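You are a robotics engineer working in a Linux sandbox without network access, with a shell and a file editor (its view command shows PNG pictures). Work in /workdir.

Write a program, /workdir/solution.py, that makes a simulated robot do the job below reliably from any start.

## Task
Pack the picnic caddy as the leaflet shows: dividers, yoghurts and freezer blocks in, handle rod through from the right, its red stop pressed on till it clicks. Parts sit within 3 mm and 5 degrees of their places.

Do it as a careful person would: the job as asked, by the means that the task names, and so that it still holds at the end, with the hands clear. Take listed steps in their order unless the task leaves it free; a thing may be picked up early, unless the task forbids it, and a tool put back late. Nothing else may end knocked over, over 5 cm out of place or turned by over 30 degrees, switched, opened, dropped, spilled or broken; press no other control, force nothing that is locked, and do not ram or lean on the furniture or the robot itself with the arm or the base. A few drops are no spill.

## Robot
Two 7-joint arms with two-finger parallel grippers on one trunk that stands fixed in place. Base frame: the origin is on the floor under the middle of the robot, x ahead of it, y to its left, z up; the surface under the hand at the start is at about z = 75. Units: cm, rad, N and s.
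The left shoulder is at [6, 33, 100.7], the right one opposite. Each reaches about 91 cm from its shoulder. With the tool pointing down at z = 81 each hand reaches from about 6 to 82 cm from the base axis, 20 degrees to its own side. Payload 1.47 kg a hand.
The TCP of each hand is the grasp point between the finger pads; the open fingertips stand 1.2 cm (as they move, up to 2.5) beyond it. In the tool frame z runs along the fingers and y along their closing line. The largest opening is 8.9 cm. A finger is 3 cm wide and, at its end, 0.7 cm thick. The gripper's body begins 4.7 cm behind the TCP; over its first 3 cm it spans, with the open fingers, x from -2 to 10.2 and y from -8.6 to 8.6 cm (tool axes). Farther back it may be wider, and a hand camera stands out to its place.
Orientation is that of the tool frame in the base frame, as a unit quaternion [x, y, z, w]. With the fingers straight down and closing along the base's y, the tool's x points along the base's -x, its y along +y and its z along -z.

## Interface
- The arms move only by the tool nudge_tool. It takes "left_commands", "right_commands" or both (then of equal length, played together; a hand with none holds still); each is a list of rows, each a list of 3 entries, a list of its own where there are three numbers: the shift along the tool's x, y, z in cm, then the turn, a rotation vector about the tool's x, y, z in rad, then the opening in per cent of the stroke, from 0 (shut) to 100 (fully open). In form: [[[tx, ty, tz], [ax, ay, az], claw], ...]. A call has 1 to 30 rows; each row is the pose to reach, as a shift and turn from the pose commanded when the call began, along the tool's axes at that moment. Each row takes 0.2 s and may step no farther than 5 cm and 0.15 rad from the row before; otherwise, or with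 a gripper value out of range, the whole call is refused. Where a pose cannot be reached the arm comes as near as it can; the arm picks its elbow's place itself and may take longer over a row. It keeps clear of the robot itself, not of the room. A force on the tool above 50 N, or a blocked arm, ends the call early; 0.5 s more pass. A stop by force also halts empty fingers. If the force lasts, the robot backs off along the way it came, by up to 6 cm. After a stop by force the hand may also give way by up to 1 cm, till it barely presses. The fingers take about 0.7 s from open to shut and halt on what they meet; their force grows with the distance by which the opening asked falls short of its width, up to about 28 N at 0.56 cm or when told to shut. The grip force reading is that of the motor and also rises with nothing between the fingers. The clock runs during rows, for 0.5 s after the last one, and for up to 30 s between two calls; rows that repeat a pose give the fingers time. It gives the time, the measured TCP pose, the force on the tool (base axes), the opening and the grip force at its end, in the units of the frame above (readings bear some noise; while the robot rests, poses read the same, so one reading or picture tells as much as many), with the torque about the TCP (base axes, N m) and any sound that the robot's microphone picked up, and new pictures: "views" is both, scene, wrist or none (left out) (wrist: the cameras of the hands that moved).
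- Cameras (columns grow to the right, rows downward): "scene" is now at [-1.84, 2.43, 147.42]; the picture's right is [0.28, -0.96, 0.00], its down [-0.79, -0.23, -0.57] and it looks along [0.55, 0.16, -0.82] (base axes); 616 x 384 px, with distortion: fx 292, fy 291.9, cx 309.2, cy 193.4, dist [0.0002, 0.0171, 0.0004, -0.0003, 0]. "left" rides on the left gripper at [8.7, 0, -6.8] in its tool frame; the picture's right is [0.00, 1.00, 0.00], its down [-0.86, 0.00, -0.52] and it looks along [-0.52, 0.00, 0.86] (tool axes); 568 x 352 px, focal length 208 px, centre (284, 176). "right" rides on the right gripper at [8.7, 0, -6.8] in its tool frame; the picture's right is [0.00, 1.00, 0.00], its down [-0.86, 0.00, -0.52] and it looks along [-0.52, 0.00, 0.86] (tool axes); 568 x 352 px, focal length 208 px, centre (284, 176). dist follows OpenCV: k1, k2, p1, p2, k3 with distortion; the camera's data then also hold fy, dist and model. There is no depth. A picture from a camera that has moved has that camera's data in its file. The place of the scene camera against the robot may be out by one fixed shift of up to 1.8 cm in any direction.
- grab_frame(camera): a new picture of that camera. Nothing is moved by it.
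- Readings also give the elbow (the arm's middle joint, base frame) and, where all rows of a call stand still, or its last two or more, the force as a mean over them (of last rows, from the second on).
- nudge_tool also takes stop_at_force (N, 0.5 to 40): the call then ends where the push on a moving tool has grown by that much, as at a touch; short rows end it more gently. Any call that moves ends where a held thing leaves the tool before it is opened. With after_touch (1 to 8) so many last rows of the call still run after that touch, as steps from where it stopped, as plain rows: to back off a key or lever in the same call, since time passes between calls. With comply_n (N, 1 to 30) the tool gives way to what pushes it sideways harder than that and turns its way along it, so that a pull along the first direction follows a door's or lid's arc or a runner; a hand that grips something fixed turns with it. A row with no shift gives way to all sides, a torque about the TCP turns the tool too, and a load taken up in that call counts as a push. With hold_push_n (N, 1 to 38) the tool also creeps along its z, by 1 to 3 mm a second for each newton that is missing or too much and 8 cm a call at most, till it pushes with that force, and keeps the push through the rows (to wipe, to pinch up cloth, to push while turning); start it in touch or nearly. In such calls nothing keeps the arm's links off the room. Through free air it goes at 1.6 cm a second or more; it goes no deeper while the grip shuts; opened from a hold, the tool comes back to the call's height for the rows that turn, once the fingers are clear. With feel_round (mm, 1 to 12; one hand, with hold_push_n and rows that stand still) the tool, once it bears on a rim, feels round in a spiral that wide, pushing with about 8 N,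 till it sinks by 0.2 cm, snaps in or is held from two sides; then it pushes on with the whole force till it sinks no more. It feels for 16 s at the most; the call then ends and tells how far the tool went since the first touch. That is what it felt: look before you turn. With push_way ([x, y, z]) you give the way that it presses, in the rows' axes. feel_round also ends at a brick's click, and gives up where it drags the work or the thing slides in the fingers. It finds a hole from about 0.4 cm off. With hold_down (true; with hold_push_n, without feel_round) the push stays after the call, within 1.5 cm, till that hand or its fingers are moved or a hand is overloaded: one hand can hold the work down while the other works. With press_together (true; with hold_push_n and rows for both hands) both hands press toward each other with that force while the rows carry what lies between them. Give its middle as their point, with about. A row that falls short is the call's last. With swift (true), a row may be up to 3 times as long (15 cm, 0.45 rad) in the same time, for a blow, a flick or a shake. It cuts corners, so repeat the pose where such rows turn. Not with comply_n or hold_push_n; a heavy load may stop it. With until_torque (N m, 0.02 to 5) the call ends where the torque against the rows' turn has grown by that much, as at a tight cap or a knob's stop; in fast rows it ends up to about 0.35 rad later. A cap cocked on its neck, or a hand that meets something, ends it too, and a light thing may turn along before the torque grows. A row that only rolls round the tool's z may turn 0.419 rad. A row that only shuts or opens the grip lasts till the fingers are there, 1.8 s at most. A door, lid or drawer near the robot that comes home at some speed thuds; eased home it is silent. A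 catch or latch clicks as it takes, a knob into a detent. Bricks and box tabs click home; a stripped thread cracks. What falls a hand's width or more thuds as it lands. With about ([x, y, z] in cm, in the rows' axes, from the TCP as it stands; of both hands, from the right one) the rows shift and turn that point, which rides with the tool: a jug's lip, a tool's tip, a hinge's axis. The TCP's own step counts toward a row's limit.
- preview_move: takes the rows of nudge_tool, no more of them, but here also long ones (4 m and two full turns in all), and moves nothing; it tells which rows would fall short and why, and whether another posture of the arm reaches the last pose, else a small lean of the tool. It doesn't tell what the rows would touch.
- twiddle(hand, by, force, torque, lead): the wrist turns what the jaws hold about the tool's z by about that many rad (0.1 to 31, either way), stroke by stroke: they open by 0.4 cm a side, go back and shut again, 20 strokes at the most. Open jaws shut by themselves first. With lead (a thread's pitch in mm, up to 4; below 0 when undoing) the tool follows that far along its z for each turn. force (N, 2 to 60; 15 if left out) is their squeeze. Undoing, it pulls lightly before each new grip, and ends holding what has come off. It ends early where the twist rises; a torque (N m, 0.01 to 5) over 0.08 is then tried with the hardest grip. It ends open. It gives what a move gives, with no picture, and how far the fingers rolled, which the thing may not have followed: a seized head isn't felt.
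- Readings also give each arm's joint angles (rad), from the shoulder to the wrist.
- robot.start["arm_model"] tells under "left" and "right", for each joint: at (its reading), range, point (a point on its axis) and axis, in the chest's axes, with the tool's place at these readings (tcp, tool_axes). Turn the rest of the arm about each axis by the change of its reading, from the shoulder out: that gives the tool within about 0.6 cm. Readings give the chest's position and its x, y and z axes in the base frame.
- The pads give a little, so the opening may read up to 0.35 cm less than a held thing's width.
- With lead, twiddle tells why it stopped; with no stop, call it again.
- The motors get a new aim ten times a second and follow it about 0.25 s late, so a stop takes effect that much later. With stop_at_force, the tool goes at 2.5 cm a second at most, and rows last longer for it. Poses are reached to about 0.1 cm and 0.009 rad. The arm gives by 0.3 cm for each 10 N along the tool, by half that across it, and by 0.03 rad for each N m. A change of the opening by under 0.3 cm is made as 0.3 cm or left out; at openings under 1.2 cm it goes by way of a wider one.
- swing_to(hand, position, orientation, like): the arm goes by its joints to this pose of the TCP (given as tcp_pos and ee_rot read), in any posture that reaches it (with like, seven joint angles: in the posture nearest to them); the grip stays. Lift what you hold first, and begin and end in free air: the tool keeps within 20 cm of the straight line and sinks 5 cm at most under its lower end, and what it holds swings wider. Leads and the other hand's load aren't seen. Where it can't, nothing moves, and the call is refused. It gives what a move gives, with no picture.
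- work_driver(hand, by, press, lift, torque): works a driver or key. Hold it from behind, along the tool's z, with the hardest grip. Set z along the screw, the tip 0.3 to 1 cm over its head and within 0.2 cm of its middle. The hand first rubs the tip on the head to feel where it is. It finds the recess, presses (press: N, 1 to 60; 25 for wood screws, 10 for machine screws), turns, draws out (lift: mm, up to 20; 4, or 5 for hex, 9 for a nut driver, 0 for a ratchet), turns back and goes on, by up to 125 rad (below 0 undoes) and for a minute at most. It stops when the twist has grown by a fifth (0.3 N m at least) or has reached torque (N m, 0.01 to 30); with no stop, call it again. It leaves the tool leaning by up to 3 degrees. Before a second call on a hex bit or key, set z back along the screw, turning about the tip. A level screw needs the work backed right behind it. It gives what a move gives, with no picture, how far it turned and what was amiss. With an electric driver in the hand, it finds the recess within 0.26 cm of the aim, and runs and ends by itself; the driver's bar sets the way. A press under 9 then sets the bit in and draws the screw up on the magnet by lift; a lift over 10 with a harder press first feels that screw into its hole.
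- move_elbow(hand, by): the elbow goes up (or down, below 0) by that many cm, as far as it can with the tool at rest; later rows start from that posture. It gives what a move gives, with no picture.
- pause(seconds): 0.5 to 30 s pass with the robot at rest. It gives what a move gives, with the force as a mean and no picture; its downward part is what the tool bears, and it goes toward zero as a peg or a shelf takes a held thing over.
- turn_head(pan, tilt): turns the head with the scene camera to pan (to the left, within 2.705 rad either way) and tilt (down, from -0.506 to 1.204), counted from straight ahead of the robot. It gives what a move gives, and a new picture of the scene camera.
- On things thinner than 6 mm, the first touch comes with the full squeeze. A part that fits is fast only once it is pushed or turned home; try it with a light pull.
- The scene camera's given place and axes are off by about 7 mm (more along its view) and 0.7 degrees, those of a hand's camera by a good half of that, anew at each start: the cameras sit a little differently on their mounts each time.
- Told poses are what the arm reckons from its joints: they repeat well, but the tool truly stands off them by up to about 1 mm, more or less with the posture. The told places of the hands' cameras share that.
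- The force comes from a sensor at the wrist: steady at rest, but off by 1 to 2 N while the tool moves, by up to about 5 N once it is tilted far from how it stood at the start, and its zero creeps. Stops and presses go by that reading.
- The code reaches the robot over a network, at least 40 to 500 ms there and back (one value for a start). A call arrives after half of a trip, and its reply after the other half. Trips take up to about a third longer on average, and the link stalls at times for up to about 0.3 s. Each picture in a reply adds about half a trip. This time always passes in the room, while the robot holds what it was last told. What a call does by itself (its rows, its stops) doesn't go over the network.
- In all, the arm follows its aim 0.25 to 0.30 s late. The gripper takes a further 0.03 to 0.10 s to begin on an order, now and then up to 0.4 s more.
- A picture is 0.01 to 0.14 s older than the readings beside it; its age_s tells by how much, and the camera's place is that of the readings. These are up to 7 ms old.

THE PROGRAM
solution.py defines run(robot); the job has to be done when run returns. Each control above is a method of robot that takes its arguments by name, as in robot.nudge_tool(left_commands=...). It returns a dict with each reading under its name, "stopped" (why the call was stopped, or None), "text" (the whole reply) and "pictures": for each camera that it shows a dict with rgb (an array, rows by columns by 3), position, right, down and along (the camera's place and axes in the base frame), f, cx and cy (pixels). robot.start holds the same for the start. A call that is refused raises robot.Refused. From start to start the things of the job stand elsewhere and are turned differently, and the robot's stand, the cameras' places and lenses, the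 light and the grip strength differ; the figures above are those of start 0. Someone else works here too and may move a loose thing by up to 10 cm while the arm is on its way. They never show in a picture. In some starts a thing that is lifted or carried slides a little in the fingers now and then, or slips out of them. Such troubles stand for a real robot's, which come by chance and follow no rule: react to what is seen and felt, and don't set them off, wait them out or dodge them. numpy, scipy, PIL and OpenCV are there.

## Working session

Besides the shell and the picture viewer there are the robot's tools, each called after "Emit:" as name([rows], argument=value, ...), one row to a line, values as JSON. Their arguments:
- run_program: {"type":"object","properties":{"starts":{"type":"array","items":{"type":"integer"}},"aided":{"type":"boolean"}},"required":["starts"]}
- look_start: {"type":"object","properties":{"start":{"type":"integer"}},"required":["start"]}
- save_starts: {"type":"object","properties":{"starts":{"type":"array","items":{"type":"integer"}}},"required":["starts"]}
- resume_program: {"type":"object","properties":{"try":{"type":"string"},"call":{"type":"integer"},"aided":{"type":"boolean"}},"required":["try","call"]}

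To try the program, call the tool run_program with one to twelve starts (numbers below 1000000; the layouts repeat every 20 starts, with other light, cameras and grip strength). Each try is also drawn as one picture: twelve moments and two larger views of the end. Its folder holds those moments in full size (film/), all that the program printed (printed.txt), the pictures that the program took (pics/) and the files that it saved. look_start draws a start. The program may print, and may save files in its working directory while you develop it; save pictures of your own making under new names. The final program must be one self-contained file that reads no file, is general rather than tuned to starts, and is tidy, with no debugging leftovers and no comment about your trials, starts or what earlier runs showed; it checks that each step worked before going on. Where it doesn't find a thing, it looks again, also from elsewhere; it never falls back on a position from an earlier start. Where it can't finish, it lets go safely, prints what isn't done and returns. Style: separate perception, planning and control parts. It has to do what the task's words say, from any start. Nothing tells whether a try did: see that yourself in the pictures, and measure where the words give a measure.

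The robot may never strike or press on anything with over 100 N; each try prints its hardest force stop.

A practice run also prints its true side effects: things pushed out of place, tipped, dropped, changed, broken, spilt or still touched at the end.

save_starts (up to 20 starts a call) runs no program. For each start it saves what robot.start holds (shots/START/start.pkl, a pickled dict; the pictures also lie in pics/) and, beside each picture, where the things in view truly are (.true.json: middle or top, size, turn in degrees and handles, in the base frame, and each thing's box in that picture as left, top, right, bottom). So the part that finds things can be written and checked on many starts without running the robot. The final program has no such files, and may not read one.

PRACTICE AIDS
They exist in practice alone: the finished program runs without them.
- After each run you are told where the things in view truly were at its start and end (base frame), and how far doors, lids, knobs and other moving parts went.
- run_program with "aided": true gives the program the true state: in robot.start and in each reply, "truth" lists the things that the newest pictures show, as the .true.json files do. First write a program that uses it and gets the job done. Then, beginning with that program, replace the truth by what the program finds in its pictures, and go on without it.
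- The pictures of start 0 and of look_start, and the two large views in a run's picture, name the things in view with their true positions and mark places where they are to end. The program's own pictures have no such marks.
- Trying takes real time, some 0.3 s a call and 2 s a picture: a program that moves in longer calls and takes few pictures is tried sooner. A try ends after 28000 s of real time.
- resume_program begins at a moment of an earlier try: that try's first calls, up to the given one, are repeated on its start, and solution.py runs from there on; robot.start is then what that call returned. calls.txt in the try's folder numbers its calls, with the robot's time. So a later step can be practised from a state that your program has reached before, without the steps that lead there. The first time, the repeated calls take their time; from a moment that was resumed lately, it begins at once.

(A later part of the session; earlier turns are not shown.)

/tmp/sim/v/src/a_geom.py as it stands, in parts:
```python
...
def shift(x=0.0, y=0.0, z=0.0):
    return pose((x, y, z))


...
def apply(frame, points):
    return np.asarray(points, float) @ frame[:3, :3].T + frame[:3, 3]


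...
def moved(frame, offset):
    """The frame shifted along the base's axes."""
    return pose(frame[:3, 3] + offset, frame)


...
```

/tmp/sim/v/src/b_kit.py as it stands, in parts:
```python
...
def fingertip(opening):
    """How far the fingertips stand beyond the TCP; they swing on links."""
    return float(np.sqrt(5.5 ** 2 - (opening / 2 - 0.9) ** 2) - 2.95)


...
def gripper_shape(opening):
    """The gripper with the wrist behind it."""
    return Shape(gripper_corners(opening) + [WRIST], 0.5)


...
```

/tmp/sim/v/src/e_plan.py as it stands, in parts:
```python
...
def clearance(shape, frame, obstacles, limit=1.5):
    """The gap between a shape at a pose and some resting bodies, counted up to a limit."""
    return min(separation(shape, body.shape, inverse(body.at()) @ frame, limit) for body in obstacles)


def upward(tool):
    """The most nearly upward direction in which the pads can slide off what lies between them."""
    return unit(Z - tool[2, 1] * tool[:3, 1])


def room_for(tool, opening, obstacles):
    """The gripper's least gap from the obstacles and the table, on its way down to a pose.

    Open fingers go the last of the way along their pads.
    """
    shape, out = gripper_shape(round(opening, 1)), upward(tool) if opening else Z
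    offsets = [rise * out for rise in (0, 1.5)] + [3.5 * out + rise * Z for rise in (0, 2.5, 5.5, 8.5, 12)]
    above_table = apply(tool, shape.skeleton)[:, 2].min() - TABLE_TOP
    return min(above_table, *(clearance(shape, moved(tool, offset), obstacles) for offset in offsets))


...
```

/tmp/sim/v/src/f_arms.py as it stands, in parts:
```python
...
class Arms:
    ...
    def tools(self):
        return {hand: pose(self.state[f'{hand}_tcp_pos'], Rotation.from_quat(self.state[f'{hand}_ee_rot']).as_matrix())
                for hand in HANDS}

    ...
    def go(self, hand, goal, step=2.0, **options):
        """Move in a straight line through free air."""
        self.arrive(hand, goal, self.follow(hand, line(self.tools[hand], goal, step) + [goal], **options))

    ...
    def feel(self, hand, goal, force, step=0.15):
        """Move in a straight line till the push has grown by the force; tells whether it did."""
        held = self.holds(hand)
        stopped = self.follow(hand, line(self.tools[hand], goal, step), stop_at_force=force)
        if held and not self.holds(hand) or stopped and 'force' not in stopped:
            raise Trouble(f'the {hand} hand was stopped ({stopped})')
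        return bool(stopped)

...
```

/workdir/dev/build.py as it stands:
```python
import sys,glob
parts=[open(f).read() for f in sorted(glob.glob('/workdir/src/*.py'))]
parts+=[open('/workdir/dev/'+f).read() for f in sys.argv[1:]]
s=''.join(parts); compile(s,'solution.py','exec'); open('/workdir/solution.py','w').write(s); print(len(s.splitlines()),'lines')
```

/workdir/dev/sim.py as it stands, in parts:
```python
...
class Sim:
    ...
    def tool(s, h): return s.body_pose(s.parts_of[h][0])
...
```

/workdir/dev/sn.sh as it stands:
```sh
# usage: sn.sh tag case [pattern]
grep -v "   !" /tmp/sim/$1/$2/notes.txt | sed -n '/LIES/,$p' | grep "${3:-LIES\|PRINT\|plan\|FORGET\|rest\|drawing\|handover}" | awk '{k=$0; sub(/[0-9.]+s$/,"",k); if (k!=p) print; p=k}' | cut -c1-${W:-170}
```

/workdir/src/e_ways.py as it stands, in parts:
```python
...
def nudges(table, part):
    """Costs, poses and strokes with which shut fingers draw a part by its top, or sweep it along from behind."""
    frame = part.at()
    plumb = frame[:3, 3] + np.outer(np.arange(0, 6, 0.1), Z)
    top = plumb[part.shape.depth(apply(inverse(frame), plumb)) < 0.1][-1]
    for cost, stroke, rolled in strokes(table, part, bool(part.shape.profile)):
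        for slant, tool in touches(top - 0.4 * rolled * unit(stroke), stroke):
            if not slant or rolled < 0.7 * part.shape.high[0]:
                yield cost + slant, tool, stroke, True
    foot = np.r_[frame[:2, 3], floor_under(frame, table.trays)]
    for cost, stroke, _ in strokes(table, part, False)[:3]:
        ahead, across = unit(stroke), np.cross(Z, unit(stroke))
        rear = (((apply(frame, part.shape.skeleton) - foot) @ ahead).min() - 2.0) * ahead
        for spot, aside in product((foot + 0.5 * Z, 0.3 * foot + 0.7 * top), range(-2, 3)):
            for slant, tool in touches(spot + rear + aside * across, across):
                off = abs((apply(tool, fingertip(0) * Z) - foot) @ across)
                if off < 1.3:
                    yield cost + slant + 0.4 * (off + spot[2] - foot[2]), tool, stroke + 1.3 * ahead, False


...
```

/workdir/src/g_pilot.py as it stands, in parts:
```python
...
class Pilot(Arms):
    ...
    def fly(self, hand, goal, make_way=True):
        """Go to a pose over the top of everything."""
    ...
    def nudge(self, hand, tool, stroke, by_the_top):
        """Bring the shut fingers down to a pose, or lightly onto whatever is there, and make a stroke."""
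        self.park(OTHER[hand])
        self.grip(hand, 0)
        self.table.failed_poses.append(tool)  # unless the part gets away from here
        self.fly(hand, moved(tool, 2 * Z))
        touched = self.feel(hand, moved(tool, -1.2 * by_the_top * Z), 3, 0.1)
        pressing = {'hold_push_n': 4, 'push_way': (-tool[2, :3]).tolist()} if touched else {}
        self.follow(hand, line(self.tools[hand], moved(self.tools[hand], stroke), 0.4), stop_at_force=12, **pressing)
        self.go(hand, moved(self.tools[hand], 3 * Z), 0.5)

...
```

View /tmp/m.png

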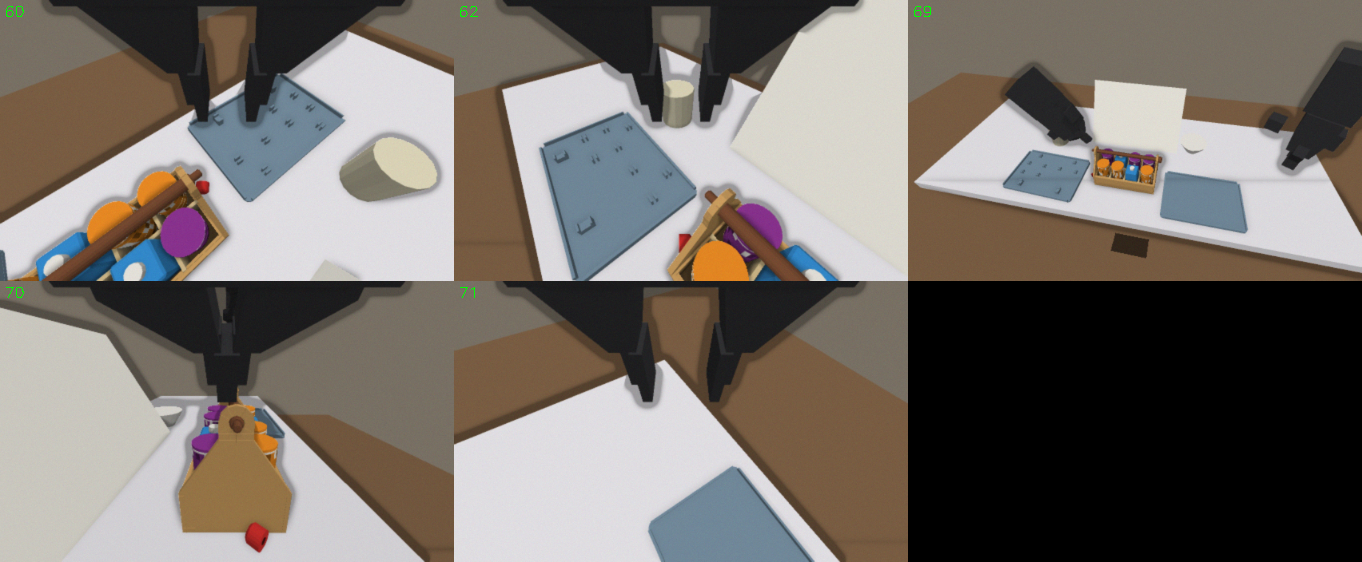

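```bash
cd /workdir && export OMP_NUM_THREADS=1 OPENBLAS_NUM_THREADS=1 && python - <<'E'
import sys; sys.path.insert(0,'dev'); from ed import F
with F('src/e_plan.py') as f:
    f.sub("Open fingers go the last of the way along their pads.","Open fingers go the last of the way along their pads, and shut ones along their length.")
    f.sub("upward(tool) if opening else Z","upward(tool) if opening else -tool[:3, 2]")
with F('src/g_pilot.py') as f:
    f.sub("self.fly(hand, moved(tool, 2 * Z))\n        touched = self.feel(hand, moved(tool, -1.2 * by_the_top * Z), 3, 0.1)","self.fly(hand, tool @ shift(z=-3.5))\n        touched = self.feel(hand, tool @ shift(z=1.2 * by_the_top), 3, 0.1)")
    f.sub("self.go(hand, moved(self.tools[hand], 3 * Z), 0.5)","self.go(hand, self.tools[hand] @ shift(z=-3.5), 0.5)")
E
pkill -f drops.py; timeout 570 bash dev/batch.sh v 15 1019 32 33; cut -c1-200 /tmp/sim/v/out.txt; bash dev/sn.sh v 1019 "PRINT\|drawing\|feel\|rest stop"| head -30
```

```text
      1 FAIL       3 ok 15 ok L18 s13 stop | table [-12.1   2.6   1.1] tilt 90 | troubles 2 calls 61 F3 45s 
32 ok L17 s13 stop | L tray [-25.3   2.9   1.5] tilt 90 | troubles 2 calls 75 F4 45s 
33 ok L17 s13 stop | table [-13.3  -1.    0.9] tilt 180 | troubles 2 calls 74 F4 42s 
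1019 FAIL L6 s13 stop | table [-14.7   7.6   1.1] tilt 90 | troubles 8 calls 162 F16 200s ['stop']
62 39   rest stop  [50.49 14.36 76.18] [-0.15  0.99  0.01] 0.98
62 39   drawing stop 3.55 left [53.73 16.83 79.53] [-15.3   -0.13   0.  ] False 11.2s
69 63   feel left 3 False short [ 0.   -0.01  0.  ] [0. 0. 0.]
72 74 PRINT stop: room had to be made round the stop
84 90   rest stop  [50.49 14.2  75.91] [-0.  0.  1.] 0.87
84 90   drawing stop 5.93 left [53.62 16.67 79.19] [-15.3   -0.12   0.  ] False 15.7s
91 114   feel left 3 False short [-0.01 -0.   -0.  ] [0. 0. 0.]
94 124 PRINT stop: room had to be made round the stop
106 140   rest stop  [50.5  14.36 76.23] [-0.15  0.99  0.02] 0.99
106 140   drawing stop 7.51 left [53.75 16.83 79.56] [-15.3   -0.12   0.  ] False 12.4s
113 164   feel left 3 False short [-0.   -0.01 -0.  ] [0. 0. 0.]
116 174 PRINT stop: room had to be made round the stop
128 190   rest stop  [50.5  14.36 76.21] [-0.15  0.99  0.02] 0.99
128 190   drawing stop 8.33 left [47.25 16.77 79.55] [12.3  0.1  0. ] False 12.3s
133 209   feel left 3 False short [-0.    0.03  0.04] [0.  0.4 1.8]
136 218 PRINT stop: room had to be made round the stop
148 235   rest stop  [50.48 14.21 75.91] [-0.  0.  1.] 0.88
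153 247 PRINT stop: the left hand fell short by 9.4 cm (the force on the tool changed by as much as was asked)
165 264   rest stop  [50.48 14.2  75.9 ] [-0.  0.  1.] 0.88
170 275 PRINT stop: the left hand fell short by 10.5 cm (the force on the tool changed by as much as was asked)
182 291   rest stop  [50.48 14.2  75.9 ] [-0.  0.  1.] 0.88
182 291   drawing stop 7.28 left [50.47 15.29 79.22] [-14.    -0.12   0.  ] True 16.8s
187 310   feel left 3 True short [-0.01  1.02  1.24] [-0.1  0.4  0.9]
190 319 PRINT stop: room had to be made round the stop
203 339   rest stop  [47.95 14.18 76.27] [-0.11  0.99  0.01] 0.99
```

```bash
cd /workdir && export OMP_NUM_THREADS=1 OPENBLAS_NUM_THREADS=1 && python - <<'E'
import sys; sys.path.insert(0,'dev'); from ed import F
with F('src/e_ways.py') as f:
    f.sub('''                off = abs((apply(tool, fingertip(0) * Z) - foot) @ across)
                if off < 1.3:
                    yield cost + slant + 0.4 * (off + spot[2] - foot[2]), tool, stroke + 1.3 * ahead, False
''','''                bite = -clearance(gripper_shape(0), moved(tool, -rear), [part])
                if bite > 0.15:
                    yield cost + slant + 1 - bite + 0.4 * (spot - foot)[2], tool, stroke + 1.3 * ahead, False
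''')
E
timeout 570 bash dev/batch.sh v 15 1019 32 33; cut -c1-200 /tmp/sim/v/out.txt; bash dev/sn.sh v 1019 "PRINT\|drawing\|feel\|rest stop"| head -30
```

```text
      1 FAIL       3 ok 15 ok L18 s13 stop | table [-12.1   2.6   1.1] tilt 90 | troubles 2 calls 61 F3 49s 
32 ok L17 s13 stop | L tray [-25.3   2.9   1.5] tilt 90 | troubles 2 calls 75 F4 46s 
33 ok L17 s13 stop | table [-13.3  -1.    0.9] tilt 180 | troubles 2 calls 74 F4 41s 
1019 FAIL L6 s13 stop | table [-14.7   7.6   1.1] tilt 90 | troubles 8 calls 164 F18 222s ['stop']
62 39   rest stop  [50.49 14.36 76.18] [-0.15  0.99  0.01] 0.98
62 39   drawing stop 8.33 left [47.26 14.77 78.36] [12.3  0.1  0. ] False 19.6s
67 52 PRINT stop: the left hand fell short by 9.2 cm (the force on the tool changed by as much as was asked)
79 67   rest stop  [50.48 14.2  75.91] [-0.  0.  1.] 0.87
79 67   drawing stop 7.26 left [50.47 15.3  79.22] [-14.    -0.11   0.  ] True 18.1s
85 88   feel left 3 True short [-0.01  1.01  1.24] [-0.1  0.4  0.9]
88 97 PRINT stop: room had to be made round the stop
101 117   rest stop  [47.99 14.39 76.25] [-0.12  0.97 -0.21] 0.95
101 117   drawing stop 8.39 left [51.21 16.86 78.36] [-15.3   -0.12   0.  ] False 19.5s
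106 134   feel left 3 True short [0.   0.25 0.3 ] [0. 0. 0.]
108 140 PRINT stop: room had to be made round the stop
120 156   rest stop  [45.63 14.57 76.18] [-0.18  0.9  -0.41] 0.91
120 156   drawing stop 4.08 left [48.9  16.04 79.6 ] [-12.3   -0.12   0.  ] False 18.9s
127 179   feel left 3 False short [-0.    0.01  0.  ] [0. 0. 0.]
130 188 PRINT stop: room had to be made round the stop
142 204   rest stop  [43.5  14.6  76.21] [ 0.07  0.12 -0.99] 0.95
142 204   drawing stop 1.7 left [43.68 15.7  79.53] [-8.  -0.1  0. ] True 2.9s
148 225   feel left 3 True short [0.02 0.76 0.95] [0.4 0.2 1. ]
150 231 PRINT stop: room had to be made round the stop
163 252   rest stop  [42.12 14.31 75.92] [ 0. -0.  1.] 0.92
170 268   feel left 7 False short [-0.01  0.01  0.07] [-0.2 -0.6  3.3]
172 270 PRINT stop: the stop is not between the fingers
184 288   rest stop  [42.19 14.28 75.92] [0. 0. 1.] 0.9
191 304   feel left 7 False short [-0.01  0.01  0.06] [-0.2 -0.4  2.6]
193 306 PRINT stop: the stop is not between the fingers
205 325   rest stop  [42.18 14.28 75.92] [0. 0. 1.] 0.9
```

```bash
cd /workdir && export OMP_NUM_THREADS=1 OPENBLAS_NUM_THREADS=1 && awk 'length>120' src/*.py; cat dev/allmock.sh; timeout 575 bash dev/allmock.sh 2>&1 | cut -c1-200 | tail -30
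```

```text
export OMP_NUM_THREADS=1 OPENBLAS_NUM_THREADS=1
cd /workdir; python dev/mock.py 0 1 2 3 4 5 6 7 8 9 > /tmp/mock_a.txt 2>&1 & python dev/mock.py 10 11 12 13 14 15 16 17 18 19 > /tmp/mock_b.txt 2>&1; wait; cat /tmp/mock_a.txt /tmp/mock_b.txt
0 calls 307 [] gap 1.73  block, -strain -1.35 he kit, room -0.05 top on, hands 1.50 ivider, 38 cL*6 sL sL sL lL fL fR gL gL gR oL oL oR rL rR*1 rL*5 sL
1 calls 293 [] gap 0.93  block, -strain -1.54 he kit, room -0.05 top on, hands 1.50 ivider, 37 sL sL sL lL fL fR gL gL gL oL oL oR rL rR*4 rL*8 sL
2 calls 287 [] gap 0.97 oghurt, -strain -1.05 oghurt, room -0.05 top on, hands 0.73 oghurt, 82 sL sL sL lL fR/24 fR gL gR/12 gR/12 oL oL/12 oR rL rR*3 rL*7 sL
3 calls 303 [] gap 2.12  block, -strain -1.25 he kit, room -0.05 top on, hands 1.50 ivider, 36 cL*9 sL sL sL lL fL fR gL gL gR oL oL oR rL rR*1 rL*5 sL
4 calls 306 [] gap 0.79 ivider, -strain -0.92 oghurt, room -0.05 top on, hands 0.31 ivider, 53 cL*5 sL sL sL lL fL/12 fR/12 gL gL gL/24 oL oL oL rL rR*1 rL*5 sL
5 calls 290 [] gap 1.23 he rod, -strain -1.12 he kit, room -0.05 top on, hands 0.61 he rod, 55 sL sL sL lL fR fR gL gR gR oL oR oR rL rR*6 rL*10 sL
6 calls 299 [] gap 1.75 he rod, -strain -1.50 he kit, room -0.05 top on, hands 1.05 he rod, 35 cL*13 sL sL sL lL fR fR gR gR gR oR oR oR rL rR*1 rL*5 sL
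7 calls 293 [] gap 1.23 he rod, -strain -0.90  block, room -0.05 top on, hands 0.61 he rod, 69 sL sL sL lL fR/24 fR gL gL/12 gL/24 oL oL oR rL rR*6 rL*10 sL
8 calls 300 [] gap 2.71 he rod, -strain -0.88 he kit, room -0.05 top on, hands 1.50 ivider, 39 cL*6 sL sL sL lL fR fR gL gR gR oL oR oR rL rR*1 rL*5 sL
9 calls 289 [] gap 1.49  block, -strain -1.20 he kit, room -0.05 top on, hands 1.50 ivider, 36 sL sL sL lL fL fR gL gL gL oL oL oL rL rR*6 rL*10 sL
10 calls 301 [] gap 1.75 he rod, -strain -1.52 he kit, room -0.05 top on, hands 1.05 he rod, 36 cL*6 sL sL sL lL fR fR gR gR gR oR oR oR rL rR*1 rL*5 sL
11 calls 298 [] gap 1.86  block, -strain -1.28 he kit, room -0.05 top on, hands 1.50 ivider, 35 cL*9 sL sL sL lL fL fL gL gL gL oL oL oL rL rR*1 rL*5 sL
12 calls 301 [] gap 0.55 oghurt, -strain -1.08 he kit, room -0.05 top on, hands 0.61 he rod, 35 cL*12 sL sL sL lL fR fR gL gR gR oL oR oR rL rR*1 rL*5 sL
13 calls 293 [] gap 1.71 ivider, -strain -0.78 he kit, room -0.05 top on, hands 1.50 ivider, 34 sL sL sL lL fR fR gL gR gR oL oR oR rL rR*5 rL*9 sL
14 calls 282 [] gap 0.79 ivider, -strain -1.12 he kit, room -0.05 top on, hands 0.31 ivider, 61 sL sL sL lL fR fR gL gR gR oL oL oL rR rL*7 sL
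15 calls 292 [] gap 1.23 he rod, -strain -1.26 he kit, room -0.05 top on, hands 0.61 he rod, 65 sL sL sL lL fR/24 fR gL gR/12 gR/12 oL oL oR rL rR*1 rL*5 sL
16 calls 300 [] gap 2.27 he rod, -strain -1.01 he kit, room -0.05 top on, hands 1.50 ivider, 64 cL*8 sL sL sL lL fR fR gL gR gR oL oL oL rL rR*3 rL*7 sL
17 calls 306 [] gap 0.97 oghurt, -strain -1.10 he kit, room -0.05 top on, hands 0.61 he rod, 38 cL*10 sL sL sL lL fR fR gL gR gR oL oR oR rL rR*1 rL*5 sL
18 calls 308 [] gap 1.70 ivider, -strain -1.26 he kit, room -0.05 top on, hands 1.50 ivider, 38 cL*7 sL sL sL lL fL/12 fR gL gL gR oL oL oR rL rR*1 rL*5 sL
19 calls 306 [] gap 1.23 he rod, -strain -1.11 he kit, room -0.05 top on, hands 0.61 he rod, 36 cL*7 sL sL sL lL fR fR gL gR gR oL oR oR rL rR*1 rL*5 sL
```

```bash
cd /workdir && python dev/build.py && cp solution.py old/final_061.py && rm -rf old/src_061 && cp -r src old/src_061 && wc solution.py && grep -n "open(\|pickle\|truth\|note(" solution.py | head; head -30 solution.py; python -m pyflakes solution.py 2>&1 | head
```

```text
2748 lines
  2748  16547 134899 solution.py
1946:    def note(self, reply):
1957:        return self.note(self.robot.nudge_tool(**self.rows(hand, steps), **options))
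1962:        return self.note(self.robot.nudge_tool(**self.rows('left', steps), **self.rows('right', steps)))
2022:            self.note(self.robot.move_elbow(hand=hand, by=float(wanted[2] - elbow[2] + 1)))
2032:        self.note(self.robot.swing_to(hand=hand, position=position, orientation=orientation, like=like))
2063:        self.note(self.robot.turn_head(pan=pan, tilt=0.96))
"""Packs the picnic caddy: dividers, freezer blocks, yoghurts, the handle rod and its stop.

Perception finds things by colour and fits their known shapes to the edges in the pictures.
Planning chooses hands, grips and paths. Control moves the arms by eye and by feel.
The job, at the end of the file, takes the leaflet's steps in order and checks each one.

Lengths are in cm and angles in degrees, unless a name or a docstring says otherwise.
A pose is a 4 x 4 matrix.
"""

from collections import namedtuple
from functools import lru_cache, partial
from itertools import product

import cv2
import numpy as np
from scipy.linalg import block_diag
from scipy.ndimage import maximum_filter
from scipy.spatial import ConvexHull
from scipy.spatial.transform import Rotation

# ======================================================================================
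# Geometry
# ======================================================================================

X, Y, Z = np.eye(3)


class Trouble(Exception):
    """A step did not work out."""
python3.13: No module named pyflakes
```

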